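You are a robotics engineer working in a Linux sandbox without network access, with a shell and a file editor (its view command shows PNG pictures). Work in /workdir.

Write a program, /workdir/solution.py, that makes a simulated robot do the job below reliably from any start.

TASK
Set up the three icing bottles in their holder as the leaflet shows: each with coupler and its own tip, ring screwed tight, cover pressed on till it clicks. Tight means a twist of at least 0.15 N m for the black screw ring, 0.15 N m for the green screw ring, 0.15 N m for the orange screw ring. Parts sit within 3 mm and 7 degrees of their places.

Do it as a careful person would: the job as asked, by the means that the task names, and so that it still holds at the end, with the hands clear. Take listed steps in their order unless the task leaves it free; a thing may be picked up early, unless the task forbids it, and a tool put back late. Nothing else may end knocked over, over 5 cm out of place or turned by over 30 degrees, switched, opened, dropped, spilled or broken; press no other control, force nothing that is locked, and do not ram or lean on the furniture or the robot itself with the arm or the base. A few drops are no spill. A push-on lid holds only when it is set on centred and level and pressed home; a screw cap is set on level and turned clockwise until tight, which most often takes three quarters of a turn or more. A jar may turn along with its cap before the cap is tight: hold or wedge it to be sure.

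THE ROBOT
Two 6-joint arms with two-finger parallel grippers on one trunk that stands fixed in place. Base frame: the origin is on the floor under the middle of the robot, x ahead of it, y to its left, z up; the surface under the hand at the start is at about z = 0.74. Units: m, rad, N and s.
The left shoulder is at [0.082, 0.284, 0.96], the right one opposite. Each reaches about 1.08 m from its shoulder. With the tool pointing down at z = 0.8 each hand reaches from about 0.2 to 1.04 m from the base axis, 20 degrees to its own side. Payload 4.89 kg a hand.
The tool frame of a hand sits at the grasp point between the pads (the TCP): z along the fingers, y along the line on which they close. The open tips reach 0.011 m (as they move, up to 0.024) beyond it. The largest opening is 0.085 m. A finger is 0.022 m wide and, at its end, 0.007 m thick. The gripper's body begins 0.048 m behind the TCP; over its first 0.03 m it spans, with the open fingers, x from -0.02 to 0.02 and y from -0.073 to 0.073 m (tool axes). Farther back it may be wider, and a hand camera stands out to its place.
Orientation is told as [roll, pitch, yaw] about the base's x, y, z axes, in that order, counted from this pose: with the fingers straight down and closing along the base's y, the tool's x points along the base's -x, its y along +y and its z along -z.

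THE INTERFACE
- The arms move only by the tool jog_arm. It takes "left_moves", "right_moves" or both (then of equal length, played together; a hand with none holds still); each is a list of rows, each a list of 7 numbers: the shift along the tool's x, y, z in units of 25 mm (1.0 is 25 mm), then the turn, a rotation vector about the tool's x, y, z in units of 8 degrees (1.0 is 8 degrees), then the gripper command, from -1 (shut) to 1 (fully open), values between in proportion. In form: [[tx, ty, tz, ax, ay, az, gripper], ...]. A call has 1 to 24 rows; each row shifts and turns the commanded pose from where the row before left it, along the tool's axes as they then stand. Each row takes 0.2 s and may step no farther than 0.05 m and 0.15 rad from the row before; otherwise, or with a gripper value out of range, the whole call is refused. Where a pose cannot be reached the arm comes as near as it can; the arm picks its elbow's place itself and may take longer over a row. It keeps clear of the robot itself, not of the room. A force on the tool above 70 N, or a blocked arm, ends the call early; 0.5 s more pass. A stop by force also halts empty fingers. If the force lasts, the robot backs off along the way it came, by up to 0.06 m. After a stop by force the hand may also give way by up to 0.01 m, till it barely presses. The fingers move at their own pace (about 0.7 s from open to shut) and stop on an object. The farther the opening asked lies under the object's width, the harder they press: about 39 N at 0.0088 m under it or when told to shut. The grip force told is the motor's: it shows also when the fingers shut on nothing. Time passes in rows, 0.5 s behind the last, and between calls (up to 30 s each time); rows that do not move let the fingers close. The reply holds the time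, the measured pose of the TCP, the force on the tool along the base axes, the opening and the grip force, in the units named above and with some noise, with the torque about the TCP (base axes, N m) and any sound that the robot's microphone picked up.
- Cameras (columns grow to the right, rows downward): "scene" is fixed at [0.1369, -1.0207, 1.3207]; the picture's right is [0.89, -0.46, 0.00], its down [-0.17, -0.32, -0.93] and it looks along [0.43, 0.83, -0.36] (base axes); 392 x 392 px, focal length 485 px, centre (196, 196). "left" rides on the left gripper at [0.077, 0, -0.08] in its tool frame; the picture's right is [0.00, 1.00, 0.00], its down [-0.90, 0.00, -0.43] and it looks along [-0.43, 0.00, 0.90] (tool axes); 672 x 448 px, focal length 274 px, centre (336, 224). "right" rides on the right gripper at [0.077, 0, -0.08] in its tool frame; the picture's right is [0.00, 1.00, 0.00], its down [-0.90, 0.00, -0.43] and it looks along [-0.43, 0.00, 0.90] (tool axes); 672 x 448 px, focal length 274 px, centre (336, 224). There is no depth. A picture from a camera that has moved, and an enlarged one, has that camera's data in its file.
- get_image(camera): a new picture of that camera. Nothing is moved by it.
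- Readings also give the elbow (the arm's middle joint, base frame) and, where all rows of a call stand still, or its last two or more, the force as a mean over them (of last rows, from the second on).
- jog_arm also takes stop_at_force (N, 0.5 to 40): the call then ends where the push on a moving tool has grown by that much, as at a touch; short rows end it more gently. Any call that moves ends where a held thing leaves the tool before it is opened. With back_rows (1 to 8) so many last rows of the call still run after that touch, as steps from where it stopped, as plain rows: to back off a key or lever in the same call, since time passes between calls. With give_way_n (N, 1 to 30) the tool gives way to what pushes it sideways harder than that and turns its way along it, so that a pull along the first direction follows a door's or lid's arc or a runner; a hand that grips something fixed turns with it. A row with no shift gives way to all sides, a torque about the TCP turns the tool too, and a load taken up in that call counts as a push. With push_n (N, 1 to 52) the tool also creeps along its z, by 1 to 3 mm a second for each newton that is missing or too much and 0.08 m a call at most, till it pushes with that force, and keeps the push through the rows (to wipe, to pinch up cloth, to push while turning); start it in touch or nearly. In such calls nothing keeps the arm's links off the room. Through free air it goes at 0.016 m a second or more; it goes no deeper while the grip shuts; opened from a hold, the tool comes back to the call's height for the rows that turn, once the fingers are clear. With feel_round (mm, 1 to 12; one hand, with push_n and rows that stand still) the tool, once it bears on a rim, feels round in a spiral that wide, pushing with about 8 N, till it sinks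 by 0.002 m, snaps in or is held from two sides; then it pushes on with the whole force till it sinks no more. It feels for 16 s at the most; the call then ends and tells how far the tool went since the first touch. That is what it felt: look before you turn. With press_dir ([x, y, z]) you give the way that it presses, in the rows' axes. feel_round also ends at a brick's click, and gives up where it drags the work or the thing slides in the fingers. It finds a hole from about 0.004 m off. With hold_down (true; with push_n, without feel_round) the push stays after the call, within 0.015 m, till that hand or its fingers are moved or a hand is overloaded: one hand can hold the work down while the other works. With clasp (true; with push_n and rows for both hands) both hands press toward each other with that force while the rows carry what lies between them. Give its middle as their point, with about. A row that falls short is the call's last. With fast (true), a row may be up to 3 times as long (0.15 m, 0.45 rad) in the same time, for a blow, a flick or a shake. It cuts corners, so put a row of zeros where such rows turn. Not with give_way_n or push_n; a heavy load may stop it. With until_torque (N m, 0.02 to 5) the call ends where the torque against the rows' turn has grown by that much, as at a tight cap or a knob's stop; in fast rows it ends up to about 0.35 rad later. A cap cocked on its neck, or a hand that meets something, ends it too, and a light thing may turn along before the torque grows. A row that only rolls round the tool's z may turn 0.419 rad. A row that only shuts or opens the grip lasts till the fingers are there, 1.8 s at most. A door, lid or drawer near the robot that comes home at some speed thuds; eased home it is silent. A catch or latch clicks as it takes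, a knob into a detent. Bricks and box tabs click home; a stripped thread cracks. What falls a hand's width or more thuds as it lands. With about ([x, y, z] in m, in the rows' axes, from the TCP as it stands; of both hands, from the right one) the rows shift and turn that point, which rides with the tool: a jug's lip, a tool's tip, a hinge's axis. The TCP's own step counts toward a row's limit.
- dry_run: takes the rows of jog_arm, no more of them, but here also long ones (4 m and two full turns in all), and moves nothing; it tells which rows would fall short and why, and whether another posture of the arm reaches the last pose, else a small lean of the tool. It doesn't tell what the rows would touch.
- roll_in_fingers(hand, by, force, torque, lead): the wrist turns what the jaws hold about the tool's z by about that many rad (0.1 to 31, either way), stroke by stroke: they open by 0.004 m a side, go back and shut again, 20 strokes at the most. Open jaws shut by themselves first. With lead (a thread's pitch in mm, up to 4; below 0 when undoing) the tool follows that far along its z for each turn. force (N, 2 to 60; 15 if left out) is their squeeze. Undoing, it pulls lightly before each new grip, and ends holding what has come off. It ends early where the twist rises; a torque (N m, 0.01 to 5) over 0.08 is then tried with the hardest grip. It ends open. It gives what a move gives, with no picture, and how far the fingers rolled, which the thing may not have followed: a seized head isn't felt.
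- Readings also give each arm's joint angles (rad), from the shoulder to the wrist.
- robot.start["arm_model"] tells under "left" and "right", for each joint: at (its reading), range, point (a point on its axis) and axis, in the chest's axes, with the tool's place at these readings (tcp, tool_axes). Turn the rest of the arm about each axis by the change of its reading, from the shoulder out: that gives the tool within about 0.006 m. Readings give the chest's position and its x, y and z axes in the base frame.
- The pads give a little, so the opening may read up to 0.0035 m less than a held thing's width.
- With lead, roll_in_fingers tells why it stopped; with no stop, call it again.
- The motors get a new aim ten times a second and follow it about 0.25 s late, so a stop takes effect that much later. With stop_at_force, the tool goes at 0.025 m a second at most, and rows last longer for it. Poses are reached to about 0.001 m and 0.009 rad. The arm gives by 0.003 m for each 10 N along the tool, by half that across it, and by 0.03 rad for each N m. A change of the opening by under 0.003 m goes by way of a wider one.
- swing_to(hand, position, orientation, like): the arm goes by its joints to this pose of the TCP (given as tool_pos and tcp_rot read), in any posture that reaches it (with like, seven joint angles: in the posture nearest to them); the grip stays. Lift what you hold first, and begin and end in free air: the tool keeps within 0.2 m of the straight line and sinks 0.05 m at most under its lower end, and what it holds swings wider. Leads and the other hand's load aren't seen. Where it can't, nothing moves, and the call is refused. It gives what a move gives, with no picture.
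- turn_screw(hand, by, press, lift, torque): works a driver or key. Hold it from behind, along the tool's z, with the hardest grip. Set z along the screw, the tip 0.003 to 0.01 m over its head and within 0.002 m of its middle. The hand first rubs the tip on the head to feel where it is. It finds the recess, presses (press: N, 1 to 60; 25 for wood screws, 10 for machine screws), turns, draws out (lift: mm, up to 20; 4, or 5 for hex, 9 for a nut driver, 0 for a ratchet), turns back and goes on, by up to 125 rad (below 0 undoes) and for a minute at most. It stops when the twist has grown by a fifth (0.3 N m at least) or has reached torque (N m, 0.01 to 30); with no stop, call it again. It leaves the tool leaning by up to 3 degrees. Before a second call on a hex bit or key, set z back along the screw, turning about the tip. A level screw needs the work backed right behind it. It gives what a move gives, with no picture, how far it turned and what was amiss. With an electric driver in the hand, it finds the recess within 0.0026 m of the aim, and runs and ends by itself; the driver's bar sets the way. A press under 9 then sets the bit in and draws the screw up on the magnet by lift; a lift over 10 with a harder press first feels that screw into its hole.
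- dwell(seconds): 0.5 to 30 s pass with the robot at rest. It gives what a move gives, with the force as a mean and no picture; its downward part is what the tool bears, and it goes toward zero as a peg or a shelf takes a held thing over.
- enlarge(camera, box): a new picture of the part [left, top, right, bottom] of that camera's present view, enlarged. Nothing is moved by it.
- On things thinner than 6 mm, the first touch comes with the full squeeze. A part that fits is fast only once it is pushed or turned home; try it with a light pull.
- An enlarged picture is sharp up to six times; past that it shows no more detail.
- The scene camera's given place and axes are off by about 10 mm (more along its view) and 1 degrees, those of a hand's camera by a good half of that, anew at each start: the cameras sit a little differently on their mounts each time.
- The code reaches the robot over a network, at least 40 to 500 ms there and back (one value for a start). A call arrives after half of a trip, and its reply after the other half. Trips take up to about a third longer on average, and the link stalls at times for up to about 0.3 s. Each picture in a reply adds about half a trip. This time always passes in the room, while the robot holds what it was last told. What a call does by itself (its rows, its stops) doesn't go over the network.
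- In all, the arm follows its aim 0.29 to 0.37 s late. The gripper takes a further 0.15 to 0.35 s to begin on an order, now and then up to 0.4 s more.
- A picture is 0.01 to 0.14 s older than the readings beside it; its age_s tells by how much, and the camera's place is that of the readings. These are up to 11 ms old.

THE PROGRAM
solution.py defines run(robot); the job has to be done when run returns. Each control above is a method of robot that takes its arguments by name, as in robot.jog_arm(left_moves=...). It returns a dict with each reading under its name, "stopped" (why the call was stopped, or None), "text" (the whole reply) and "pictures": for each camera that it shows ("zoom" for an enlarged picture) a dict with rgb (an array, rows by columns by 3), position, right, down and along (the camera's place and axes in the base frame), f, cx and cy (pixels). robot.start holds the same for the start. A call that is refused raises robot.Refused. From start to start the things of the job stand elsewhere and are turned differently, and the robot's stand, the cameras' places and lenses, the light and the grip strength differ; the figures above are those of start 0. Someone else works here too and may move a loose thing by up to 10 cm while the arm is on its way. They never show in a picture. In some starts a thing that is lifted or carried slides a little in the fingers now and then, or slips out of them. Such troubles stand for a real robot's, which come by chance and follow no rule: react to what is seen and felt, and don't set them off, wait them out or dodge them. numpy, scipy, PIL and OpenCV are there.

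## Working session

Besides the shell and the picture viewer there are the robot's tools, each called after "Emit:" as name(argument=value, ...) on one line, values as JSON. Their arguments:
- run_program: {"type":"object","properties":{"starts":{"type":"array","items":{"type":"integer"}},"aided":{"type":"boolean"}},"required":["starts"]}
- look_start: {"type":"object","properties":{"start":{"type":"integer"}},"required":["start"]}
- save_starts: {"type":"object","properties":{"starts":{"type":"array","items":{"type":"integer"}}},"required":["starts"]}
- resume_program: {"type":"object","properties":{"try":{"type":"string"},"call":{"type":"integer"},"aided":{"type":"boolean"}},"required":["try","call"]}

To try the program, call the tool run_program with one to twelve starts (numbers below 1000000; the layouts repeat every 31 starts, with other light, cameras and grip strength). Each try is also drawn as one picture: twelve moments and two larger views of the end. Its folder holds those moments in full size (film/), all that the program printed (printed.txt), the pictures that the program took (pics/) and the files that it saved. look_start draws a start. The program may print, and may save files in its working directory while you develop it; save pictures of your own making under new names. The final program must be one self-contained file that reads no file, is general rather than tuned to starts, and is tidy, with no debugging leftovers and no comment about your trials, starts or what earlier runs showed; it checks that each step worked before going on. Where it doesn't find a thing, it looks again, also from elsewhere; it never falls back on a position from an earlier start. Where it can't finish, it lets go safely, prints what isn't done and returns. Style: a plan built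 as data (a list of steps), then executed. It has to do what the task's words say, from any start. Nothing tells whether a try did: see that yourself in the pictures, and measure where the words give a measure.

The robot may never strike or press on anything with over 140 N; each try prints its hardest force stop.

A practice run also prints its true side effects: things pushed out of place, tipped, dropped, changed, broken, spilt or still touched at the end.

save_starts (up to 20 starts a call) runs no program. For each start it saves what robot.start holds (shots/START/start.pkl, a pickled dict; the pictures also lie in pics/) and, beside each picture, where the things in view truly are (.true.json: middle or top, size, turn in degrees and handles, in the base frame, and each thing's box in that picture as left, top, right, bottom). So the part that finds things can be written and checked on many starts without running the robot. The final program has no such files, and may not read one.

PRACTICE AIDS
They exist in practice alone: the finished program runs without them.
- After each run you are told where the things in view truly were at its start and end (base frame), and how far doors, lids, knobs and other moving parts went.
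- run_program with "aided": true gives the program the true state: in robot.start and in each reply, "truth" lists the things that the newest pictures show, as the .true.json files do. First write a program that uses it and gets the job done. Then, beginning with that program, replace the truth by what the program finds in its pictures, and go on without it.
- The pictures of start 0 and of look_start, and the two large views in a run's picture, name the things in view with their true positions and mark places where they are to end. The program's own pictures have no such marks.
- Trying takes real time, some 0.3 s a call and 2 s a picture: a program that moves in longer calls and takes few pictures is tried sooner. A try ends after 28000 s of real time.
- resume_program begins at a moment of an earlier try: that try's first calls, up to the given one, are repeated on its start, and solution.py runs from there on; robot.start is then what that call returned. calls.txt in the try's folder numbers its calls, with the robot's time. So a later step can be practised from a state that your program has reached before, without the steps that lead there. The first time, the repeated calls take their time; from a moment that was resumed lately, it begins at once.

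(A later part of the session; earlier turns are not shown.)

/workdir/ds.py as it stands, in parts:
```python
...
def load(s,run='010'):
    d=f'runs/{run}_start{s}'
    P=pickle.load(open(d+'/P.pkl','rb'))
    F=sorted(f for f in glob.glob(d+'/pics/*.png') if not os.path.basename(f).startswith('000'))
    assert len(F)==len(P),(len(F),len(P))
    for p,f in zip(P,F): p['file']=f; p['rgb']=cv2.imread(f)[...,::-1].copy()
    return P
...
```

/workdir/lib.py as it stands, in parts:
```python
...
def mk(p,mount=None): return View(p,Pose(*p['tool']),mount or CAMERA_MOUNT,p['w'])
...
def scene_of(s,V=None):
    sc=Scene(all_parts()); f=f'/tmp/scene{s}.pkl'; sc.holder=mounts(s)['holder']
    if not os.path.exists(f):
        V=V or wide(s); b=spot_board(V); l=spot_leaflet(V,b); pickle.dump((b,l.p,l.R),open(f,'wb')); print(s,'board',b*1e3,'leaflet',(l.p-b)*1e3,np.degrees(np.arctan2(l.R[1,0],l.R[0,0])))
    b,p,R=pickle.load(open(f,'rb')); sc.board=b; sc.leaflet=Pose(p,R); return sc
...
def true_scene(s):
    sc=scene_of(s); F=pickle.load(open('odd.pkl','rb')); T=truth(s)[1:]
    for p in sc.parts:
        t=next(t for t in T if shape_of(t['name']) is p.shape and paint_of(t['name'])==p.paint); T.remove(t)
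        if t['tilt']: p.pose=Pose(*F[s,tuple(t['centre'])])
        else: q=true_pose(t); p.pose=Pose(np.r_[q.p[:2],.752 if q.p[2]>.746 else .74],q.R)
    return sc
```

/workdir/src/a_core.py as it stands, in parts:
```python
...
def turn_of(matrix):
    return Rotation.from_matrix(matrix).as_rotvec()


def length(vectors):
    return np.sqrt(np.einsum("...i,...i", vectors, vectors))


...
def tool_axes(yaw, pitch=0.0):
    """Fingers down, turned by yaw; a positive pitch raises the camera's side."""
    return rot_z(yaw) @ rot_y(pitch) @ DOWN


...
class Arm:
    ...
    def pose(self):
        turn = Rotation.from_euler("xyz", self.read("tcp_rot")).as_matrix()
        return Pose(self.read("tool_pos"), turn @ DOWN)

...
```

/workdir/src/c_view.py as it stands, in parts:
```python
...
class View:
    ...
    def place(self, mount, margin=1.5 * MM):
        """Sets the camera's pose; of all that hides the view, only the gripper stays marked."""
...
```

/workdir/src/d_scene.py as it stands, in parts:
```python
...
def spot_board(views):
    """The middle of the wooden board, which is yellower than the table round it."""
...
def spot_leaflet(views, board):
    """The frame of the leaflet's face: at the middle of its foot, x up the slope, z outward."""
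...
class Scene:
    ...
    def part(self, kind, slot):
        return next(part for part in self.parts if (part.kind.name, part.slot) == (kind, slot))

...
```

```bash
cd /workdir && cat src/e_plan.py
```

```text
# ---------------------------------------------------------------- planning moves and grasps

def box_edges(low, high, spacing=4 * MM):
    pairs = itertools.combinations(box_corners(low, high), 2)
    return np.vstack([np.linspace(a, b, int(length(b - a) / spacing) + 2)
                      for a, b in pairs if np.count_nonzero(a - b) == 1])


def link_points(line):
    return np.vstack([np.linspace(a, b, 8) for a, b in zip(line, line[1:])])


def cheapest(options, extra_cost):
    """Of (cost, option) pairs, the option with the least cost plus extra cost, or None."""
    best, least = None, np.inf
    for cost, option in sorted(options, key=lambda pair: pair[0]):
        if cost >= least:
            break
        cost += extra_cost(option)
        if cost < least:
            best, least = option, cost
    return best


def crowding(gap):
    """The cost of passing things with so small a gap."""
    return 6 * np.exp(-gap / (2 * MM)) if gap > 0.3 * MM else np.inf


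class Room:
    """What one arm has to keep clear of."""
    LINK_RADIUS = 0.06
    FAR = 0.03

    def __init__(self, scene, arm, without=None):
        self.scene, self.arm = scene, arm
        holder, (leaflet, low, high) = scene.boxes()
        self.boxes = [holder, (leaflet, low - 0.1 * UP, high)]
        board = scene.board + box_edges(np.r_[-BOARD_HALF, -0.006], np.r_[BOARD_HALF, 0])
        self.things = np.vstack(
            [frame.world(box_edges(low, high)) for frame, low, high in self.boxes]
            + [part.pose.world(part.shape.skin) for part in scene.parts
               if part.pose and part is not without])
        self.points = np.vstack([self.things, board])
        self.other_hand = parking(-arm.side).p + np.outer(np.linspace(0, 0.35, 8), UP)

    def headroom(self, tool, opening):
        corners = tool.world(hand_corners(opening))
        return (corners[:, 2] - self.scene.floor(corners)).min()

    def gap(self, tool, opening):
        """The least distance from the hand and the arm to anything; negative if out of reach."""
        posture = self.arm.posture(tool)
        if not posture or self.headroom(tool, opening) < 1.2 * MM:
            return -1
        corners, boxes, links = hand_corners(opening), hand_boxes(opening), link_points(posture[1])
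        local = tool.local(self.points)
        local = local[(local[:, 2] < 0.025 + self.FAR) & (length(local[:, :2]) < 0.105 + self.FAR)]
        gaps = [box_distance(local[:, None], boxes[:, 0], boxes[:, 1]).min(initial=self.FAR),
                length(links[:, None] - self.points[::40]).min() - self.LINK_RADIUS - 0.01,
                links[:, 2].min() - BOARD_Z - self.LINK_RADIUS,
                length(np.vstack([links, tool.p])[:, None] - self.other_hand).min() - 0.2]
        for frame, low, high in self.boxes:
            gaps += [box_distance(frame.local(tool.world(corners)), low, high).min(),
                     box_distance(frame.local(links), low, high).min() - self.LINK_RADIUS]
        return min(gaps)

    def travel_gap(self, tool):
        """The same for the hand as it is now, with its load."""
        gap = self.gap(tool, round(self.arm.opening, 3))
        if self.arm.load:
            local = (tool @ self.arm.hold).local(self.points)
            gap = min(gap, box_distance(local, *self.arm.load.shape.bounds).min())
        return gap

    def within_reach(self, tool):
        """The pose, drawn toward the middle of the arm's range as far as needed."""
        middle = np.r_[0.55, 0.15 * self.arm.side, tool.p[2]]
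        nearer = (tool.shifted(t * (middle - tool.p)) for t in np.linspace(0, 1, 50))
        return next(filter(self.arm.posture, nearer), tool)

    def route(self, goal, lowest=0.0):
        """The corners of a clear way to a pose: up as far as needed, across and down."""
        start = self.arm.aim
        margin = min(0.015, 0.8 * self.travel_gap(goal))
        heights = max(start.p[2], goal.p[2], lowest) + np.arange(0, 0.25, 0.03)
        for detour, z in itertools.product((False, True), heights if margin > 0 else ()):
            up, across = (self.within_reach(Pose(np.r_[pose.p[:2], z], pose.R))
                          for pose in (start, goal))
            middle = [Pose(np.r_[0.55, 0.15 * self.arm.side, z], DOWN)] if detour else []
            corners = [up, *middle, across, goal]
            if all(self.travel_gap(pose) > margin for a, b in zip(corners, corners[1:])
                   for pose in self.arm.line(a, b, 0.015)):
                return corners
        return None


def parking(side):
    return Pose(np.array([0.36, 0.58 * side, 1.10]), DOWN)


def wrist_cost(tool):
    """A small preference for having the camera on the side away from the robot."""
    return 0.15 * (1 + tool.R[0, 0])


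def serves(arm, pocket):
    """Whether an arm can work straight down over a pocket."""
    return all(arm.posture(Pose(pocket.p + height * UP, DOWN)) for height in (0.06, 0.17))


def spun_like(shape, pose, model):
    """The same part in the same place, its frame spun about the axis to be like a model's."""
    turn = pose.R.T @ model.R
    spin = np.arctan2(turn[1, 0] - turn[0, 1], turn[0, 0] + turn[1, 1])
    return pose @ level_pose(0, 0, 0, spin - wrap(spin, np.pi / 2) if shape.square else spin)


def hold_pitch(hold):
    """The tool's pitch at which a held part stands upright."""
    return np.arctan2(hold.axis[0], -hold.axis[2])


def way_down(part, hold):
    """How to put a held part on a flat surface, upright if possible: cost, pitch, TCP height."""
    upright, points = hold_pitch(hold), hold.world(part.shape.points)
    corners = hand_corners(part.kind.width)
    ways = [(np.inf, 0, 0)]
    for rest, lean in itertools.product(part.shape.rests[:-1], (0, 0.12, 0.24)):
        pitch = upright - np.sign(upright) * (rest + lean)
        up = tool_axes(0, pitch)[2]
        foot = -(points @ up).min()
        drop = max(0.3 * MM, 1.6 * MM - (corners @ up).min() - foot)
        if drop < 11 * MM and abs(pitch) < 1.2:
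            cost = 6 * (rest > 0) + 5 * lean + 0.2 * drop / MM + 0.5 * pitch ** 2
            ways.append((cost, pitch, foot + drop))
    return min(ways)


@dataclass(frozen=True)
class Grasp:
    arm: Arm
    tool: Pose
    hold: Pose
    opening: float
    direct: bool

    def above(self, height):
        """The pose from which the fingers come down along the part's sides."""
        closing = self.tool.R[:, 1]
        return self.tool.shifted(height * unit(UP - closing[2] * closing))


def grips(part):
    """Tool poses in the part's frame that close on its waist, with cost and pitch."""
    kind = part.kind
    for pitch, waist, bite, aside in itertools.product(
            np.radians(np.arange(-175, 181, 5)), kind.waists, (kind.bite, 0.55 * kind.bite),
            np.array([0, -2.5, 2.5, -5, 5]) * MM):
        axes = tool_axes(0, pitch)
        tool = Pose(waist * UP - axes @ [aside, 0, tip_reach(kind.width) - bite], axes)
        cost = 0.12 * abs(aside) / MM + 0.8 * (bite < kind.bite) + 0.3 * kind.waists.index(waist)
        yield cost, pitch, tool


def plan_grasp(scene, arms, part):
    """The best grasp: one that can set the part in place, else one to stand it up or pass it on."""
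    shape, axis = part.shape, part.pose.axis
    model = rot_z(np.arctan2(axis[1], axis[0])) @ rot_y(part.pose.tilt)
    pose = spun_like(shape, part.pose, Pose(0 * UP, model if abs(axis[2]) < 0.995 else np.eye(3)))
    frames = [pose @ level_pose(0, 0, 0, spin)
              for spin in np.radians(np.arange(0, 360, 90 if shape.square else 15))]
    frames = [frame for frame in frames if abs(frame.R[2, 1]) < (0.75 if shape.square else 0.3)]
    rooms = {arm: Room(scene, arm, without=part) for arm in arms}
    serving = [arm for arm in arms if serves(arm, scene.pocket(part.slot))]
    options = []
    for cost, pitch, grip in grips(part):
        hold = grip.inverse()
        detour = 4 + way_down(part, hold)[0]
        for frame in frames:
            tool = frame @ grip
            if tool.axis[2] > -0.4:
                continue
            awkward = wrist_cost(tool) + 1 + tool.axis[2] + abs(tool.R[2, 1])
            for arm, (play, tight) in itertools.product(arms, ((0.016, 0), (0.007, 0.8))):
                direct = pitch == 0 and arm in serving
                across = 1.5 * max(0, 0.1 - arm.side * tool.p[1])
                options.append((cost + awkward + tight + across + (0 if direct else detour),
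                                Grasp(arm, tool, hold, 2 * shape.bounds[1][0] + play, direct)))

    def closeness(grasp):
        room = rooms[grasp.arm]
        gap = room.gap(grasp.tool, grasp.opening)
        if gap <= 0 or room.headroom(grasp.tool, part.kind.width) < 1.2 * MM:
            return np.inf
        return crowding(min(gap, *(room.gap(grasp.above(h), grasp.opening) for h in (0.02, 0.06))))

    return cheapest(options, closeness)


def plan_seating(scene, arm):
    """The tool pose that has the held part in its place."""
    part, room = arm.load, Room(scene, arm)
    yaws = np.radians(np.arange(0, 360, 90 if part.shape.square else 10))
    tools = [scene.seat(part) @ level_pose(0, 0, 0, yaw) @ arm.hold.inverse() for yaw in yaws]

    def closeness(tool):
        return crowding(min(room.gap(tool.shifted(h * UP), part.kind.width + 0.014)
                            for h in (0.01, 0.05)))

    return cheapest([(wrist_cost(tool), tool) for tool in tools], closeness)


def plan_set_down(scene, arm, takers):
    """The tool pose that puts the held part on a free spot of the board within a taker's reach."""
    part, room = arm.load, Room(scene, arm)
    cost, pitch, height = way_down(part, arm.hold)
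    middle = arm.hold.world(part.shape.middle)
    spots = scene.board + lattice(*(np.arange(0.045 - half, half - 0.044, 0.02)
                                    for half in BOARD_HALF), [0]).reshape(-1, 3)
    options = []
    for spot in spots:
        space = length((room.things - spot)[:, :2]).min() - part.shape.radius
        if space < 0.012 or not any(serves(taker, Pose(spot, DOWN)) for taker in takers):
            continue
        remote = (length((spot - arm.aim.p)[:2]) + length(spot - scene.pocket(part.slot).p)
                  + 3 * length(spot[:2] - [0.6, 0]) + 40 * max(0, 0.07 - space))
        for yaw in np.radians(np.arange(0, 360, 20)):
            axes = tool_axes(yaw, pitch)
            tool = Pose(np.r_[(spot - axes @ middle)[:2], spot[2] + height], axes)
            options.append((cost + remote + 0.1 * length(turn_of(axes.T @ arm.aim.R)), tool))

    def closeness(tool):
        gap = min(room.gap(tool.shifted(h * UP), part.kind.width + 0.02) for h in (0, 0.07))
        return crowding(gap / 3)

    return cheapest(options, closeness)


def plan_holder_move(scene, arms):
    """A grip on a bridge between two pockets, and the shift that brings all pockets in reach."""
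    loose = np.vstack([part.pose.world(part.shape.skin) for part in scene.parts if part.pose])

    def blocked(shift):
        served = all(any(serves(arm, scene.pocket(slot).shifted(0.75 * shift)) for arm in arms)
                     for slot in (-1, 0, 1))
        clear = all(HOLDER.borders(scene.holder.shifted(t * shift).local(loose))[0].max() < -3 * MM
                    for t in (0.3, 0.6, 1))
        return 0 if served and clear else np.inf

    shift = cheapest([(far, far * rot_z(way)[:, 0]) for far in np.arange(0.02, 0.15, 0.005)
                      for way in np.radians(np.arange(120, 241, 10))], blocked)
    if shift is None:
        return None
    rooms = {arm: Room(scene, arm) for arm in arms}
    options = []
    for arm, side, yaw, pitch in itertools.product(arms, (-0.5, 0.5), (0, np.pi),
                                                   np.linspace(-0.5, 0.5, 11)):
        axes = tool_axes(yaw, pitch)
        tips = np.array([side * HOLDER.PITCH, 0, -0.012])
        tool = scene.holder @ Pose(tips - tip_reach(HOLDER.BRIDGE) * axes[:, 2], axes)
        options.append((abs(pitch) + wrist_cost(tool), (arm, tool, shift)))

    def closeness(option):
        arm, tool, _ = option
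        return crowding(min(rooms[arm].gap(tool.shifted(h * UP), 0.05) for h in (0.03, 0.07)))

    return cheapest(options, closeness)
```

```bash
cd /workdir && cat lib.py t_plan.py ds.py tr.py mont.py; tail -120 solution.py
```

```text
import os,glob,time,pickle,sys
os.environ['OMP_NUM_THREADS']='1';os.environ['OPENBLAS_NUM_THREADS']='1'
for _f in sorted(glob.glob('/workdir/src/*.py')): exec(compile(open(_f).read(),_f,'exec'))
cv2.setNumThreads(1)
from ds import load,S
from tr import truth
from mont import mont
np.set_printoptions(precision=2,suppress=True,linewidth=200)
def mk(p,mount=None): return View(p,Pose(*p['tool']),mount or CAMERA_MOUNT,p['w'])
def mounts(s): return {h:Pose(*v) for h,v in pickle.load(open('mounts.pkl','rb'))[s].items()}
def draw(view,items,centre=None,size=None,out=360):
    im=view.rgb[...,::-1].copy(); im[view.explained]=im[view.explained]//2+np.uint8([60,0,60])
    if centre is None: k=1;o=np.zeros(2)
    else:
        h=size*view.scale(centre); k=out/(2*h); o=view.project(centre)-h
        im=cv2.warpAffine(im,np.array([[k,0,-k*o[0]],[0,k,-k*o[1]]]),(out,out),flags=cv2.INTER_CUBIC)
    for sh,pose in items:
        for u in (view.edges_of(sh,pose)[1]-o)*k:
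            x,y=int(round(u[0])),int(round(u[1]))
            if 0<=x<im.shape[1] and 0<=y<im.shape[0]: im[y,x]=(255,255,0) ; 
            if centre is not None and out>=300: cv2.circle(im,(x,y),1,(255,255,0),-1)
    return im
def shape_of(n):
    for k,v in (('bottle',BOTTLE),('coupler',COUPLER),('silver',ROUND_TIP),('gold',GRASS_TIP),('pink',STAR_TIP),('ring',RING),('cover',COVER)):
        if k in n: return v
def closeups(s):
    P=load(s); M=mounts(s); G={}
    for p in P:
        if p['kind']=='close': G.setdefault(tuple(p['t']['centre']),[p['t']]).append(mk(p,M[p['hand']]))
    return [(g[0],g[1:]) for g in G.values()]
def true_pose(t):
    sh=shape_of(t['name']); return Pose(np.array(t['centre'])-sh.middle,rot_z(np.radians(t['yaw'])))
BO={0:(.725,.065),1:(.63,-.095),2:(.78,.065),3:(.58,.005),8:(.68,.11),12:(.645,.06),14:(.73,-.035),16:(.635,.11),17:(.72,.07),22:(.635,.11),24:(.78,.06),30:(.785,0)}
def wide(s,kinds=('first','cal','survey')):
    M=mounts(s); return [mk(p,M[p['hand']]) for p in load(s) if p['kind'] in kinds]
def log(*a):
    if os.environ.get('V'): print('     ',*a)
def paint_of(n): return 'plain' if 'coupler' in n or 'silver' in n else n.split()[0]
def scene_of(s,V=None):
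    sc=Scene(all_parts()); f=f'/tmp/scene{s}.pkl'; sc.holder=mounts(s)['holder']
    if not os.path.exists(f):
        V=V or wide(s); b=spot_board(V); l=spot_leaflet(V,b); pickle.dump((b,l.p,l.R),open(f,'wb')); print(s,'board',b*1e3,'leaflet',(l.p-b)*1e3,np.degrees(np.arctan2(l.R[1,0],l.R[0,0])))
    b,p,R=pickle.load(open(f,'rb')); sc.board=b; sc.leaflet=Pose(p,R); return sc
class Fake:
    def __init__(s,k): s.start=pickle.load(open(f'shots/{k}/start.pkl','rb'))
def true_scene(s):
    sc=scene_of(s); F=pickle.load(open('odd.pkl','rb')); T=truth(s)[1:]
    for p in sc.parts:
        t=next(t for t in T if shape_of(t['name']) is p.shape and paint_of(t['name'])==p.paint); T.remove(t)
        if t['tilt']: p.pose=Pose(*F[s,tuple(t['centre'])])
        else: q=true_pose(t); p.pose=Pose(np.r_[q.p[:2],.752 if q.p[2]>.746 else .74],q.R)
    return sc
from lib import *
for s in map(int,sys.argv[1:]):
    sc=true_scene(s); r=Fake(s); arms=[Arm(r,n) for n in ('left','right')]
    sv=lambda:[''.join(a.name[0] for a in arms if serves(a,sc.pocket(k))) for k in (-1,0,1)]
    print('==',s,sv())
    if not all(sv()):
        a,tool,sh=plan_holder_move(sc,arms); sc.holder=sc.holder.shifted(sh); print('  pull',a.name,tool.axis,sh*1e3,sv())
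    for kind in KINDS:
        for slot in (-1,0,1):
            p=sc.part(kind,slot)
            for k in range(4):
                t0=time.time(); g=plan_grasp(sc,arms,p)
                if not g: print('  NO GRASP',p.name); break
                a=g.arm; gap=Room(sc,a,p).gap(g.tool,g.opening); tilt=p.pose.tilt
                a.aim=parking(a.side); r1=Room(sc,a).route(g.above(.06)); a.aim=g.above(.06)
                a.load,a.hold,p.pose=p,g.hold,None
                tool=plan_seating(sc,a) if g.direct else plan_set_down(sc,a,[b for b in arms if serves(b,sc.pocket(slot))])
                if not tool: print('  NO PLACE',p.name,g.direct); a.load=None; break
                r2=Room(sc,a).route(tool.shifted(.05*UP)); p.pose=tool@g.hold; a.load=None
                if not g.direct or gap<.004 or not(r1 and r2) or tilt>.1: print(f'  {p.name[:14]:14} {a.name[0]} tilt {np.degrees(tilt):.0f} hold {np.degrees(hold_pitch(g.hold)):.0f} lean {180-np.degrees(g.tool.tilt):.0f} gap {gap*1e3:.1f} open {g.opening*1e3:.0f}',g.hold.world(UP*p.kind.waists[0])*1e3,'direct' if g.direct else f'-> tilt {np.degrees(p.pose.tilt):.0f} drop {(p.pose.world(p.shape.points)[:,2].min()-.752)*1e3:.1f}',r1 and len(r1),r2 and len(r2),f'{time.time()-t0:.0f}s')
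                if g.direct: break
                if p.pose.tilt<.5: p.pose=level_pose(*p.pose.p[:2],.752,p.pose.yaw)
            p.pose=sc.seat(p); p.seated=True
import pickle,glob,cv2,numpy as np,os
def load(s,run='010'):
    d=f'runs/{run}_start{s}'
    P=pickle.load(open(d+'/P.pkl','rb'))
    F=sorted(f for f in glob.glob(d+'/pics/*.png') if not os.path.basename(f).startswith('000'))
    assert len(F)==len(P),(len(F),len(P))
    for p,f in zip(P,F): p['file']=f; p['rgb']=cv2.imread(f)[...,::-1].copy()
    return P
S=[0,1,2,3,8,12,14,16,17,22,24,30]
import json,glob
def truth(s):
    out=[]
    for c in ['scene','left','right']:
        for t in json.load(open(f'shots/{s}/pics/000_{c}.true.json'))['things']:
            if not any(o['name']==t['name'] and o['centre']==t['centre'] for o in out): out.append(t)
    return out
if __name__=='__main__':
  for s in range(31):
    T=truth(s)
    print('==',s,len(T))
    for t in T:
        if t['tilt'] or 'holder' in t['name']: print('  ',t['name'],t['centre'],t['size'],t['yaw'],t['tilt'],t['foot_top_z'])
  import collections
  D=collections.defaultdict(list)
  for s in range(31):
    for t in truth(s): D[t['name']].append(t)
  import numpy as np
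  for n,l in D.items():
    c=np.array([t['centre'] for t in l]); print(n,len(l),c.min(0),c.max(0),set(tuple(t['size']) for t in l),collections.Counter(t['tilt'] for t in l), set(k for t in l for k in t))
import sys,cv2,numpy as np
def mont(files,out,cols,size=None):
    ims=[cv2.imread(f) if isinstance(f,str) else f for f in files]
    if size: ims=[cv2.resize(i,size,interpolation=cv2.INTER_AREA if size[0]<i.shape[1] else cv2.INTER_CUBIC) for i in ims]
    h=max(i.shape[0] for i in ims);w=max(i.shape[1] for i in ims)
    rows=-(-len(ims)//cols)
    M=np.zeros((rows*h,cols*w,3),np.uint8)
    for k,i in enumerate(ims): M[k//cols*h:k//cols*h+i.shape[0],k%cols*w:k%cols*w+i.shape[1]]=i
    cv2.imwrite(out,M)
if __name__=='__main__':
    sz=None
    a=sys.argv[1:]
    if 'x' in a[2] and '.' not in a[2]: sz=tuple(map(int,a.pop(2).split('x')))
    mont(a[2:],a[0],int(a[1]),sz)
        m = plane.T @ pose.R @ DOWN
        pitch = np.arctan2(m[0, 2], m[2, 2])
        roll = -np.arcsin(np.clip(m[1, 2], -1, 1))
        out = plane[:2, 0] @ [x, y] - self.wrist * np.cos(pitch)
        rise = z + self.wrist * np.sin(pitch)
        cosine = ((out ** 2 + rise ** 2 - self.upper ** 2 - self.fore ** 2)
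                  / (2 * self.upper * self.fore))
        if not np.cos(self.limits[3, 1] - 0.2) < cosine < 0.965 or abs(roll) > 1.25 or out < 0.1:
            return None
        bend = np.arccos(cosine)
        lift = np.arctan2(out, rise) - np.arctan2(self.fore * np.sin(bend),
                                                  self.upper + self.fore * cosine)
        angles = np.array([-self.side * heading, lift, 0, bend, lift + bend - pitch,
                           np.pi / 2 + self.side * roll, self.side * np.arctan2(m[1, 0], m[1, 1])])
        if np.any(angles < 0.97 * self.limits[:, 0]) or np.any(angles > 0.97 * self.limits[:, 1]):
            return None
        line = [[self.upper * np.sin(lift), 0, self.upper * np.cos(lift)],
                [out, 0, rise], [out, self.offset, rise]]
        return angles, np.vstack([self.base + line @ plane.T, wrist])

    def lean_and_spin(self, pose):
        """The tool's lean, and its yaw counted so that the last joint stays in its range."""
        upright = Pose(pose.p, pose.R @ DOWN)
        posture = self.posture(pose)
        angles = posture[0] if posture else self.read("joint angles")
        near = self.side * (angles[6] - angles[0])
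        return leaning(upright.axis), near + wrap(upright.yaw - near)

    def line(self, start, end, step=0.045):
        """Poses, one for each row, along the straight way between two poses."""
        (lean0, spin0), (lean1, spin1) = self.lean_and_spin(start), self.lean_and_spin(end)
        turn = np.hypot(length(lean1 - lean0), spin1 - spin0) + length(np.cross(lean0, lean1)) / 2
        count = int(max(length(end.p - start.p) / step, turn / 0.135)) + 1
        return [Pose(start.p + t * (end.p - start.p),
                     rot(lean0 + t * (lean1 - lean0)) @ tool_axes(spin0 + t * (spin1 - spin0)))
                for t in np.arange(1, count + 1) / count]

    def rows(self, poses):
        steps = [a.inverse() @ b for a, b in zip([self.aim] + poses, poses)]
        grip = np.clip(2 * self.asked_opening / FULL_OPENING - 1, -1, 1)
        return [np.r_[s.p / 0.025, np.degrees(turn_of(s.R)) / 8, grip].round(6).tolist()
                for s in steps]

    def follow(self, poses, **options):
        """Runs through poses; tells whether it came to the last one without a stop."""
        for first in range(0, len(poses), 24):
            batch = poses[first:first + 24]
            self.reply = self.robot.jog_arm(**{f"{self.name}_moves": self.rows(batch)}, **options)
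            miss = self.pose.inverse() @ batch[-1]
            short = length(miss.p) > 0.012 or length(turn_of(miss.R)) > 0.05
            if self.reply["stopped"] or short or "push_n" in options:
                self.aim = self.pose
                return False
            self.aim = batch[-1]
        return True

    def move(self, *poses, step=0.045, **options):
        legs = zip((self.aim,) + poses, poses)
        return self.follow([pose for a, b in legs for pose in self.line(a, b, step)], **options)

    def settle(self, pose, tolerance=0.35 * MM):
        """Comes to a nearby pose precisely, correcting while the reading is off sideways."""
        for _ in range(4):
            self.reply = self.robot.swing_to(
                hand=self.name, position=pose.p.tolist(), like=self.read("joint angles").tolist(),
                orientation=Rotation.from_matrix(pose.R @ DOWN).as_euler("xyz").tolist())
            self.aim = self.pose if self.reply["stopped"] else pose
            if self.reply["stopped"] or length((self.pose.p - pose.p)[:2]) < tolerance:
                return

    def grip(self, opening):
        self.asked_opening = float(np.clip(opening, 0, FULL_OPENING))
        self.follow([self.aim])

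    def rest(self, seconds=0.5):
        self.reply = self.robot.dwell(seconds=seconds)
BOARDS={0: [0.725, 0.065], 1: [0.63, -0.095], 2: [0.78, 0.065], 3: [0.58, 0.005], 4: [0.73, 0.015], 5: [0.64, 0.055], 6: [0.585, 0.06], 7: [0.68, 0.005], 8: [0.68, 0.11], 9: [0.685, 0.005], 10: [0.725, -0.08], 11: [0.69, -0.025], 12: [0.645, 0.06], 13: [0.68, 0.065], 14: [0.73, -0.035], 15: [0.785, -0.01], 16: [0.635, 0.11], 17: [0.72, 0.07], 18: [0.63, 0.07], 19: [0.635, 0.01], 20: [0.68, -0.095], 21: [0.58, 0.005], 22: [0.635, 0.11], 23: [0.635, -0.085], 24: [0.78, 0.06], 25: [0.73, -0.045], 26: [0.63, -0.09], 27: [0.635, -0.035], 28: [0.635, 0.06], 29: [0.68, -0.04], 30: [0.785, 0.0]}
HOLD= {0: [0.758, 0.044, 0.768], 1: [0.627, -0.18, 0.768], 2: [0.889, 0.021, 0.768], 3: [0.629, -0.075, 0.768], 4: [0.73, 0.008, 0.768], 5: [0.579, 0.016, 0.768], 6: [0.461, 0.09, 0.768], 7: [0.663, 0.04, 0.768], 8: [0.68, 0.108, 0.768], 9: [0.736, -0.075, 0.768], 10: [0.691, 0.083, 0.768], 11: [0.681, -0.081, 0.768], 12: [0.651, -0.036, 0.768], 13: [0.71, 0.067, 0.768], 14: [0.609, -0.032, 0.768], 15: [0.633, 0.024, 0.768], 16: [0.695, 0.15, 0.768], 17: [0.756, 0.054, 0.768], 18: [0.538, 0.054, 0.768], 19: [0.625, -0.134, 0.768], 20: [0.68, -0.092, 0.768], 21: [0.64, 0.083, 0.768], 22: [0.575, 0.123, 0.768], 23: [0.671, -0.087, 0.768], 24: [0.78, 0.058, 0.768], 25: [0.807, 0.124, 0.768], 26: [0.63, -0.092, 0.768], 27: [0.58, 0.118, 0.768], 28: [0.652, 0.031, 0.768], 29: [0.666, -0.062, 0.768], 30: [0.742, -0.002, 0.768]}
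import pickle
def run(robot):
    import sys; sys.stdout=open('o.txt','w',buffering=1)
    T=robot.start['truth']; s=[k for k in HOLD if np.allclose(HOLD[k],T[0]['centre'],atol=.002)][0]; bx,by=BOARDS[s]
    A=[Arm(robot,n) for n in ('left','right')]; P=[]
    def park(a): a.move(Pose(np.array([.42,a.side*.52,1.08]),DOWN))
    def snap(a,kind,t=None,size=None):
        if size:
            q=(a.pose@CAMERA_MOUNT).local(np.array(t['centre'])); u=q[:2]/q[2]*274.2+[336,224]; h=size/q[2]*274.2
            box=np.clip([u[0]-1.5*h,u[1]-h,u[0]+1.5*h,u[1]+h],0,[672,448,672,448]).astype(int).tolist()
            r=robot.enlarge(camera=a.name,box=box); p=r['pictures']['zoom']
        else: r=robot.get_image(camera=a.name); p=r['pictures'][a.name]
        p=dict(p); del p['rgb']; p.update(hand=a.name,tool=(a.pose.p,a.pose.R),w=a.opening,kind=kind,t=t,truth=r['truth']); P.append(p)
    def go(a,*poses):
        legs=zip((a.aim,)+poses,poses)
        if not a.follow([p for x,y in legs for p in a.line(x,y)]+[poses[-1]]): print('short',a.name,poses[-1].p,a.pose.p,a.reply['text'][-300:])
    def view(a,target,d,yaw,pitch):
        for k in range(12):
            R=rot_y(-.08*k)@tool_axes(yaw,pitch); c=Pose(np.zeros(3),R)@CAMERA_MOUNT
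            pose=Pose(np.array(target)-d*c.axis-c.p,R)
            if pose.p[2]<.885: pose=pose.shifted([0,0,.885-pose.p[2]])
            if a.posture(pose) and (pose.p[0]<bx+.22 or abs(pose.p[1]-by)>.36): return pose
    for a in A: park(a)
    for a in A:
        for x,y,pitch in ((.52,.35,.15),(.52,.05,.15),(.68,.1,.1)):
            go(a,Pose(np.array([x,a.side*y,1.12]),tool_axes(0,pitch))); snap(a,'first')
        for yaw,pitch,d in ((1.5,.1,.30),(1.3,.6,.22),(0,0,.22),(0,.65,.3),(-1.3,.6,.22),(-1.5,.1,.30)):
            v=view(a,T[0]['centre'],d,yaw*a.side,pitch)
            if v: go(a,v); snap(a,'cal')
        for i,dy in enumerate((.08,.25,.42)):
            for dx in (-.13,.02,.17)[::1 if i%2==0 else -1]:
                v=view(a,[bx+dx,by+a.side*dy,.75],.29,0,.28)
                if v: go(a,v); snap(a,'survey')
        for t in sorted(T[1:],key=lambda t:a.side*t['centre'][1]):
            if a.side*t['centre'][1]<0: continue
            if t['tilt']==0 and np.random.rand()<(.3 if 'silver' in t['name'] or 'coupler' in t['name'] else .6) and t['foot_top_z'][0]>.745: continue
            big='bottle' in t['name']
            for sg in (-1,1):
                v=view(a,np.array(t['centre'])+[0,sg*a.side*.055,0],.22 if big else .2,0,.05)
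                if v: go(a,v); snap(a,'close',t,.085 if big else .045)
        park(a)
    pickle.dump(P,open('P.pkl','wb'))
```

```bash
cd /workdir && ls runs | tail -40; ls runs/008_start29; cat runs/008_start29/printed.txt | tail -40; python tr.py | tail -20; ls *.py
```

```text
003_start0
004_start10
004_start29
004_start3
005_start3
006_start29
007_start29
008_start29
009_start29
010_start0
010_start1
010_start12
010_start14
010_start16
010_start17
010_start2
010_start22
010_start24
010_start3
010_start30
010_start8
P.pkl
calls.txt
film
film.png
o.txt
pics
printed.txt
solution.py
== 30 16
   bottle holder [0.742, -0.002, 0.768] [0.264, 0.09, 0.032] -94.0 0 [0.752, 0.784]
   green icing bottle [1.034, 0.296, 0.762] [0.044, 0.044, 0.092] 24.0 90 [0.74, 0.784]
   black screw ring [0.606, -0.304, 0.759] [0.037, 0.037, 0.022] -16.0 33 [0.738, 0.78]
   green screw ring [0.605, -0.15, 0.759] [0.037, 0.037, 0.022] 161.0 32 [0.737, 0.781]
   orange screw ring [0.957, -0.157, 0.758] [0.037, 0.037, 0.022] -76.0 28 [0.738, 0.779]
bottle holder 31 [ 0.461 -0.18   0.768] [0.889 0.15  0.768] {(0.264, 0.09, 0.032)} Counter({0: 31}) {'centre', 'yaw', 'box', 'tilt', 'foot_top_z', 'name', 'size'}
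black icing bottle 31 [0.501 0.055 0.762] [0.938 0.524 0.798] {(0.044, 0.044, 0.092)} Counter({0: 24, 90: 6, 66: 1}) {'centre', 'yaw', 'box', 'tilt', 'foot_top_z', 'name', 'size'}
tip coupler 93 [ 0.439 -0.174  0.75 ] [0.986 0.556 0.763] {(0.027, 0.027, 0.023)} Counter({0: 84, 62: 4, 12: 3, 125: 2}) {'centre', 'yaw', 'box', 'tilt', 'foot_top_z', 'name', 'size'}
silver round tip 31 [ 0.394 -0.476  0.747] [0.906 0.149 0.769] {(0.022, 0.022, 0.034)} Counter({0: 28, 108: 2, 109: 1}) {'centre', 'yaw', 'box', 'tilt', 'foot_top_z', 'name', 'size'}
green icing bottle 31 [ 0.442 -0.039  0.762] [1.034 0.532 0.798] {(0.044, 0.044, 0.092)} Counter({0: 24, 90: 7}) {'centre', 'yaw', 'box', 'tilt', 'foot_top_z', 'name', 'size'}
gold grass tip 31 [ 0.431 -0.476  0.748] [0.854 0.123 0.765] {(0.022, 0.022, 0.026)} Counter({0: 29, 99: 2}) {'centre', 'yaw', 'box', 'tilt', 'foot_top_z', 'name', 'size'}
orange icing bottle 31 [ 0.419 -0.031  0.762] [0.944 0.446 0.798] {(0.044, 0.044, 0.092)} Counter({0: 29, 90: 2}) {'centre', 'yaw', 'box', 'tilt', 'foot_top_z', 'name', 'size'}
pink star tip 31 [ 0.44  -0.453  0.747] [0.92  0.167 0.769] {(0.022, 0.022, 0.034)} Counter({0: 28, 101: 3}) {'centre', 'yaw', 'box', 'tilt', 'foot_top_z', 'name', 'size'}
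black screw ring 31 [ 0.405 -0.429  0.751] [0.906 0.078 0.763] {(0.037, 0.037, 0.022)} Counter({0: 22, 25: 3, 26: 1, 30: 1, 34: 1, 31: 1, 29: 1, 33: 1}) {'centre', 'yaw', 'box', 'tilt', 'foot_top_z', 'name', 'size'}
black tip cover 31 [ 0.445 -0.471  0.754] [ 0.914 -0.079  0.769] {(0.031, 0.031, 0.035)} Counter({0: 28, 108: 2, 180: 1}) {'centre', 'yaw', 'box', 'tilt', 'foot_top_z', 'name', 'size'}
green screw ring 31 [ 0.432 -0.426  0.757] [0.907 0.16  0.763] {(0.037, 0.037, 0.022)} Counter({0: 19, 31: 2, 27: 2, 24: 2, 26: 2, 30: 1, 23: 1, 25: 1, 32: 1}) {'centre', 'yaw', 'box', 'tilt', 'foot_top_z', 'name', 'size'}
green tip cover 31 [ 0.475 -0.57   0.753] [ 0.953 -0.01   0.769] {(0.031, 0.031, 0.035)} Counter({0: 27, 107: 2, 180: 1, 108: 1}) {'centre', 'yaw', 'box', 'tilt', 'foot_top_z', 'name', 'size'}
orange screw ring 31 [ 0.452 -0.427  0.751] [0.957 0.036 0.763] {(0.037, 0.037, 0.022)} Counter({0: 27, 27: 1, 30: 1, 25: 1, 28: 1}) {'centre', 'yaw', 'box', 'tilt', 'foot_top_z', 'name', 'size'}
orange tip cover 31 [ 0.469 -0.504  0.753] [0.979 0.039 0.769] {(0.031, 0.031, 0.035)} Counter({0: 29, 107: 1, 180: 1}) {'centre', 'yaw', 'box', 'tilt', 'foot_top_z', 'name', 'size'}
ba.py
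base0.py
ds.py
geo.py
hc.py
lib.py
mont.py
solution.py
t.py
t_cal.py
t_close.py
t_find.py
t_plan.py
t_shape.py
tr.py
```

View /workdir/start0/pics/000_right.png

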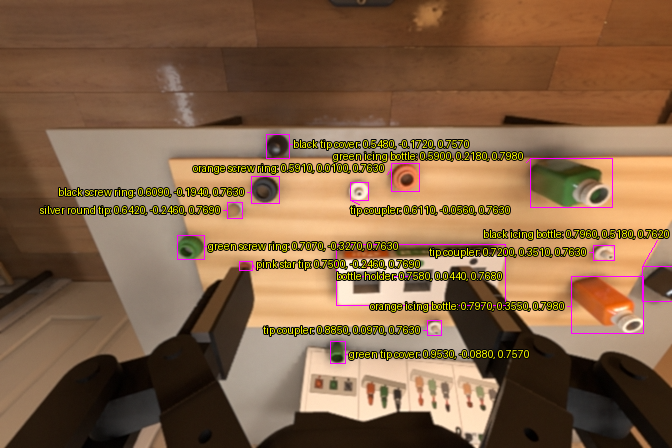

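```bash
cd /workdir && sed -n '/^def run/,$p' runs/008_start29/solution.py; cat runs/008_start29/o.txt | cut -c1-220 | tail -40
```

```text
def run(robot):
    import sys; sys.stdout=open('o.txt','w',buffering=1)
    b=B(robot); P=[]
    T=robot.start['truth']; h='right'
    pk=np.array([.666,-.062])
    def snap(n,box=(266,157,406,250)):
        r=robot.enlarge(camera='left',box=list(box)); p=r['pictures']['zoom']; p['n']=n; p['tool']=b.pose(h); p['own']=b.pose('left'); P.append(p)
        r=robot.get_image(camera='right'); p=r['pictures']['right']; p['n']=n+'R'; p['tool']=b.pose(h);p['w']=b.last['right_opening']; P.append(p)
        print('  truth',n,[(t['name'][-7:],t['centre'],t['yaw'],t['tilt']) for t in r['truth'] if np.linalg.norm(t['centre'][:2]-pk)<.03])
        pickle.dump(P,open('P.pkl','wb'))
    def swing(p,yaw):
        t=time.time(); b.last=robot.swing_to(hand=h,position=[float(x) for x in p],orientation=[0,0,float(yaw)]); print('  swing err',np.round((b.pose(h)[0]-p)*1e3,1),b.last['right_tcp_rot'],round(yaw,3),b.last['time_s'],round(time.time()-t,1))
    for i,w,tipz,seat,hov in ((4,.044,.048,.760,.028),(8,.027,.0075,.844,.012),(6,.018,.003,.8545,.017),(12,.037,.003,.852,.035),(13,.030,.003,.862,.025)):
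      for k in range(2):
        t=T[i]; c=t['centre']; z0=t['foot_top_z'][0]
        yaw=np.radians((t['yaw']+45)%90-45) if i==4 else 0
        R=rpy(0,0,yaw)
        b.grip(h,w+.02)
        b.move(h,[c[0],c[1],.97],R); b.move(h,[c[0],c[1],z0+tipz+tip(w)+.04],R)
        swing([c[0],c[1],z0+tipz+tip(w)],yaw)
        T2=robot.get_image(camera='scene')['truth']; t2=[u for u in T2 if u['name']==t['name']][0]
        if i!=8 and t2['centre']!=c: print('moved',t,t2); T[i]=t2; b.move(h,[c[0],c[1],.97],R); continue
        break
      if 1:
        b.grip(h,w-.006); show(b,'grip '+t['name'])
        b.move(h,[c[0],c[1],.99],R)
        yaw=np.radians(89.6); R=rpy(0,0,yaw)
        b.move(h,[*pk,.99],R)
        if i==4:
            RL=rpy(0,-1.127,-np.pi/2); p=lookpose([*pk,.865],.25,RL)
            b.move('left',p+[0,0,.15],RL); fine(b,'left',p,RL)
        b.move(h,[*pk,seat+tipz+tip(w)+hov+.01],R)
        swing([*pk,seat+tipz+tip(w)+hov],yaw)
        snap('hover%d'%i)
        b.jog(h,[[0,0,0,0,0,0,b.g[h]]]*16,push_n=3); show(b,'down')
        snap('down%d'%i)
        if i==12:
            for k in range(2):
                b.last=robot.roll_in_fingers(hand=h,by=20,force=20,torque=.25,lead=3); show(b,'roll')
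                snap('rolled')
        if i==13:
            for f in (8,14,20,30):
                b.jog(h,[[0,0,0,0,0,0,b.g[h]]]*10,push_n=f); show(b,'push')
            snap('pushed')
        b.grip(h,w+.015)
        b.move(h,[*pk,.99],R)
        snap('done%d'%i)
    b.move('left',b.pose('left')[0]+[0,.2,.25]); b.move('left',b.pose('left')[0]+[0,0,.002])
    for yaw,w in ((np.pi/2,.085),(np.pi/2,.03),(0,.03)):
        b.grip(h,w); b.move(h,[*pk,1.0],rpy(0,0,yaw)); snap('hand',(156,104,516,344))
    b.grip(h,0); b.move(h,[.666,-.146,1.0],rpy(0,0,np.pi/2));b.move(h,[.666,-.146,.85]); b.move(h,[.666,-.146,.795],stop_at_force=10); show(b,'in')
    for k in range(5):
        b.move(h,b.pose(h)[0]+[-.005,0,0],stop_at_force=15); show(b,'drag')
    snap('drag')
  swing err [0.4 0.3 0.1] [0.0, -0.002, -0.004] 0 64.4 0.8
grip gold grass tip 66.2 [0.8093, -0.0958, 0.7794] [0.0, -0.002, -0.004] F [0.4, -0.3, -0.1] M [-0.02, -0.01, -0.02] w 0.0173 24.5 None {}
  swing err [ 0.4  0.  -0. ] [0.0, -0.003, 1.564] 1.564 73.3 1.3
  truth hover6 [(' holder', [0.666, -0.062, 0.768], -90.0, 0), (' bottle', [0.666, -0.062, 0.806], 180.0, 0), ('ass tip', [0.666, -0.063, 0.885], 24.0, 0), ('coupler', [0.667, -0.062, 0.855], 16.0, 0)]
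down 77.8 [0.6662, -0.0619, 0.8813] [-0.001, -0.005, 1.564] F [0.1, 0.5, 3.3] M [0.0, 0.04, 0.01] w 0.0173 25.1 None {}
  truth down6 [(' holder', [0.666, -0.062, 0.768], -90.0, 0), (' bottle', [0.666, -0.062, 0.806], 180.0, 0), ('ass tip', [0.666, -0.063, 0.867], 24.0, 0), ('coupler', [0.667, -0.062, 0.855], 16.0, 0)]
  truth done6 [(' holder', [0.666, -0.062, 0.768], -90.0, 0), (' bottle', [0.666, -0.062, 0.806], 180.0, 0), ('ass tip', [0.666, -0.063, 0.867], 24.0, 0), ('coupler', [0.667, -0.062, 0.855], 16.0, 0)]
  swing err [-0.1 -0.4  0.2] [-0.002, 0.0, 0.002] 0 89.3 0.6
grip green screw ring 91.5 [0.8288, -0.3064, 0.7783] [-0.002, -0.002, 0.002] F [-0.3, 0.3, 0.1] M [0.0, 0.01, 0.03] w 0.0358 27.0 None {}
  swing err [0.2 0.3 0.2] [-0.003, -0.002, 1.565] 1.564 98.7 1.1
  truth hover12 [(' holder', [0.666, -0.062, 0.768], -90.0, 0), (' bottle', [0.666, -0.062, 0.806], 180.0, 0), ('ass tip', [0.666, -0.063, 0.867], 24.0, 0), ('coupler', [0.667, -0.062, 0.855], 16.0, 0), ('ew ring', [0.66
down 103.2 [0.6657, -0.0619, 0.8929] [-0.003, -0.002, 1.565] F [-0.2, -0.1, -0.2] M [0.0, 0.0, -0.01] w 0.0358 27.0 None {}
  truth down12 [(' holder', [0.666, -0.062, 0.768], -90.0, 0), (' bottle', [0.666, -0.062, 0.806], 180.0, 0), ('ass tip', [0.666, -0.063, 0.867], 24.0, 0), ('coupler', [0.667, -0.062, 0.855], 16.0, 0), ('ew ring', [0.666
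roll 126.6 [0.6653, -0.0611, 0.8894] [0.003, -0.004, 0.866] F [0.8, -1.4, 0.9] M [-0.04, -0.01, 0.01] w 0.0236 35.1 the grip shut on nothing {'fingers rolled': 3.84, 'strokes': 2}
  truth rolled [(' holder', [0.666, -0.062, 0.768], -90.0, 0), (' bottle', [0.665, -0.061, 0.806], 180.0, 0), ('ass tip', [0.665, -0.061, 0.867], 23.0, 0), ('coupler', [0.666, -0.061, 0.855], 15.0, 0), ('ew ring', [0.665
roll 192.7 [0.6658, -0.0623, 0.8828] [0.0, 0.002, -2.274] F [-0.9, -0.4, 0.4] M [0.01, -0.01, -0.01] w 0.0363 0.1 None {'fingers rolled': 18.85, 'strokes': 7}
  truth rolled [(' holder', [0.666, -0.062, 0.768], -90.0, 0), (' bottle', [0.666, -0.062, 0.806], 177.0, 0), ('ass tip', [0.666, -0.062, 0.867], 19.0, 0), ('coupler', [0.666, -0.062, 0.855], 12.0, 0), ('ew ring', [0.666
  truth done12 [(' holder', [0.666, -0.062, 0.768], -90.0, 0), (' bottle', [0.666, -0.062, 0.806], 177.0, 0), ('ass tip', [0.666, -0.062, 0.867], 19.0, 0), ('coupler', [0.666, -0.062, 0.855], 12.0, 0), ('ew ring', [0.666
  swing err [-0.2  0.3 -0.3] [-0.002, 0.004, 0.0] 0 205.6 0.9
grip green tip cover 208.0 [0.7107, -0.3616, 0.7785] [-0.002, 0.002, 0.0] F [0.8, -0.7, 0.3] M [-0.03, -0.03, 0.02] w 0.0304 34.1 None {}
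  swing err [0.4 0.2 0.2] [-0.005, 0.0, 1.562] 1.564 215.2 1.1
  truth hover13 [(' holder', [0.666, -0.062, 0.768], -90.0, 0), (' bottle', [0.666, -0.062, 0.806], 177.0, 0), ('ass tip', [0.666, -0.062, 0.867], 19.0, 0), ('coupler', [0.666, -0.062, 0.855], 12.0, 0), ('ew ring', [0.66
down 219.6 [0.666, -0.062, 0.8937] [-0.005, 0.0, 1.562] F [0.2, 0.1, 0.0] M [0.01, 0.01, -0.02] w 0.0304 33.8 None {}
  truth down13 [(' holder', [0.666, -0.062, 0.768], -90.0, 0), (' bottle', [0.666, -0.062, 0.806], 177.0, 0), ('ass tip', [0.666, -0.062, 0.867], 19.0, 0), ('coupler', [0.666, -0.062, 0.855], 12.0, 0), ('ew ring', [0.666
push 222.9 [0.6659, -0.0624, 0.8844] [-0.003, 0.0, 1.562] F [-1.2, 0.0, 7.9] M [-0.05, 0.16, 0.01] w 0.0304 33.8 None {'heard': 'snap'}
push 225.7 [0.666, -0.0623, 0.8843] [-0.005, 0.0, 1.562] F [-3.0, -1.5, 13.6] M [-0.1, 0.19, 0.0] w 0.0304 33.2 None {}
push 228.5 [0.6663, -0.0621, 0.884] [-0.009, -0.001, 1.562] F [-4.0, -2.6, 19.5] M [-0.02, 0.12, 0.02] w 0.0304 34.2 None {}
push 231.2 [0.6664, -0.0618, 0.8818] [-0.009, -0.001, 1.562] F [-4.6, -0.7, 30.1] M [0.05, 0.17, 0.04] w 0.0299 32.8 None {}
  truth pushed [(' holder', [0.666, -0.062, 0.768], -90.0, 0), (' bottle', [0.667, -0.062, 0.806], 178.0, 0), ('ass tip', [0.666, -0.061, 0.867], 20.0, 0), ('coupler', [0.666, -0.061, 0.855], 13.0, 0), ('ew ring', [0.667
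  truth done13 [(' holder', [0.666, -0.062, 0.768], -90.0, 0), (' bottle', [0.666, -0.062, 0.806], 178.0, 0), ('ass tip', [0.666, -0.061, 0.867], 20.0, 0), ('coupler', [0.666, -0.061, 0.855], 13.0, 0), ('ew ring', [0.666
  truth hand [(' holder', [0.666, -0.062, 0.768], -90.0, 0), (' bottle', [0.666, -0.062, 0.806], 178.0, 0), ('ass tip', [0.666, -0.061, 0.867], 20.0, 0), ('coupler', [0.666, -0.061, 0.855], 13.0, 0), ('ew ring', [0.666, 
  truth hand [(' holder', [0.666, -0.062, 0.768], -90.0, 0), (' bottle', [0.666, -0.062, 0.806], 178.0, 0), ('ass tip', [0.666, -0.061, 0.867], 20.0, 0), ('coupler', [0.666, -0.061, 0.855], 13.0, 0), ('ew ring', [0.666, 
  truth hand [(' holder', [0.666, -0.062, 0.768], -90.0, 0), (' bottle', [0.666, -0.062, 0.806], 178.0, 0), ('ass tip', [0.666, -0.061, 0.867], 20.0, 0), ('coupler', [0.666, -0.061, 0.855], 13.0, 0), ('ew ring', [0.666, 
in 259.3 [0.6652, -0.1458, 0.7933] [0.002, -0.002, 1.569] F [-0.2, -0.6, 0.0] M [-0.01, -0.02, -0.01] w 0.0 28.8 None {}
drag 260.3 [0.6612, -0.1453, 0.7939] [0.002, -0.002, 1.569] F [-0.2, -0.2, -0.7] M [0.01, -0.01, -0.03] w 0.0 28.1 None {}
drag 261.2 [0.6557, -0.1451, 0.7938] [0.0, -0.002, 1.567] F [3.2, 0.3, -0.7] M [0.05, -0.02, -0.04] w 0.0 27.9 None {}
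drag 262.2 [0.6517, -0.1448, 0.7946] [0.002, 0.002, 1.568] F [4.3, 0.7, -1.0] M [0.02, -0.04, -0.04] w 0.0 28.2 None {}
drag 263.2 [0.6467, -0.1453, 0.7948] [0.003, 0.002, 1.568] F [2.9, 1.0, 0.2] M [0.06, -0.02, -0.06] w 0.0 28.1 None {}
drag 264.2 [0.6426, -0.145, 0.7952] [0.002, 0.002, 1.568] F [4.7, -0.8, 0.5] M [0.03, -0.08, -0.09] w 0.0 28.1 None {}
  truth drag [(' holder', [0.658, -0.063, 0.768], -94.0, 0), (' bottle', [0.658, -0.063, 0.806], 175.0, 0), ('ass tip', [0.658, -0.062, 0.867], 17.0, 0), ('coupler', [0.658, -0.062, 0.855], 10.0, 0), ('ew ring', [0.658, 
```

```bash
cd /workdir && cat > t_first.py <<'E'
from lib import *
for s in S:
    sc=scene_of(s); P=load(s)
    V=[mk(p) for p in P if p['kind']=='first']
    for v in V: v.place(v.mount,.008)
    b=spot_board(V); l=spot_leaflet(V,b)
    y=lambda l:np.degrees(np.arctan2(l.R[1,0],l.R[0,0]))
    e=[np.degrees(length(turn_of(p['tool'][1].T@tool_axes(0,.05)))) for p in P if p['kind']=='close']
    print(s,(b-sc.board)*1e3,(l.p-sc.leaflet.p)*1e3,round(y(l)),round(y(sc.leaflet)),(sc.leaflet.p-sc.board)*1e3,'rot err',np.median(e).round(2))
sc=true_scene(24); p=sc.part('bottle',0); print(p.pose.p,p.pose.R,p.centre,sc.board)
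for q in sc.parts:
    if length(q.centre-p.centre)<.15: print(q.name,q.centre)
E
python t_first.py
```

```text
0 [-6.  0.  0.] [-10.   6.   0.] -9 -8 [256.   0.  -5.] rot err 0.26
1 [-2. -6.  0.] [ 0. -8.  0.] 5 4 [260. -66.  -5.] rot err 0.17
2 [ 0. -2.  0.] [-94.  -8.   0.] -15 -16 [268.  30.  -5.] rot err 0.17
3 [-2.  0.  0.] [0. 6. 0.] -6 -6 [258. -58.  -5.] rot err 0.18
8 [-4. -4.  0.] [-2. -2.  0.] 2 1 [244. -10.  -5.] rot err 0.19
12 [6. 0. 0.] [6. 0. 0.] 3 2 [ 236. -114.   -5.] rot err 0.24
14 [-4.  6.  0.] [-6.  4.  0.] 10 11 [244. -20.  -5.] rot err 0.23
16 [ 0. -2.  0.] [-2. -4.  0.] -3 -4 [268.  -8.  -5.] rot err 0.33
17 [-10.  10.   0.] [-10.   6.   0.] 0 0 [232.  76.  -5.] rot err 0.14
22 [0. 2. 0.] [  0. -10.   0.] 13 10 [246. -74.  -5.] rot err 0.34
24 [-2.  0.  0.] [-4.  6.  0.] 8 8 [216. -20.  -5.] rot err 0.28
30 [-2. -6.  0.] [-8. -6.  0.] 0 -1 [248. -40.  -5.] rot err 0.3
[0.66 0.49 0.77] [[-0.72 -0.69 -0.02]
 [-0.02 -0.02  1.  ]
 [-0.69  0.72  0.  ]] [0.66 0.53 0.77] [0.78 0.06 0.75]
green bottle [0.66 0.53 0.77]
coupler for the orange bottle [0.65 0.4  0.76]
```

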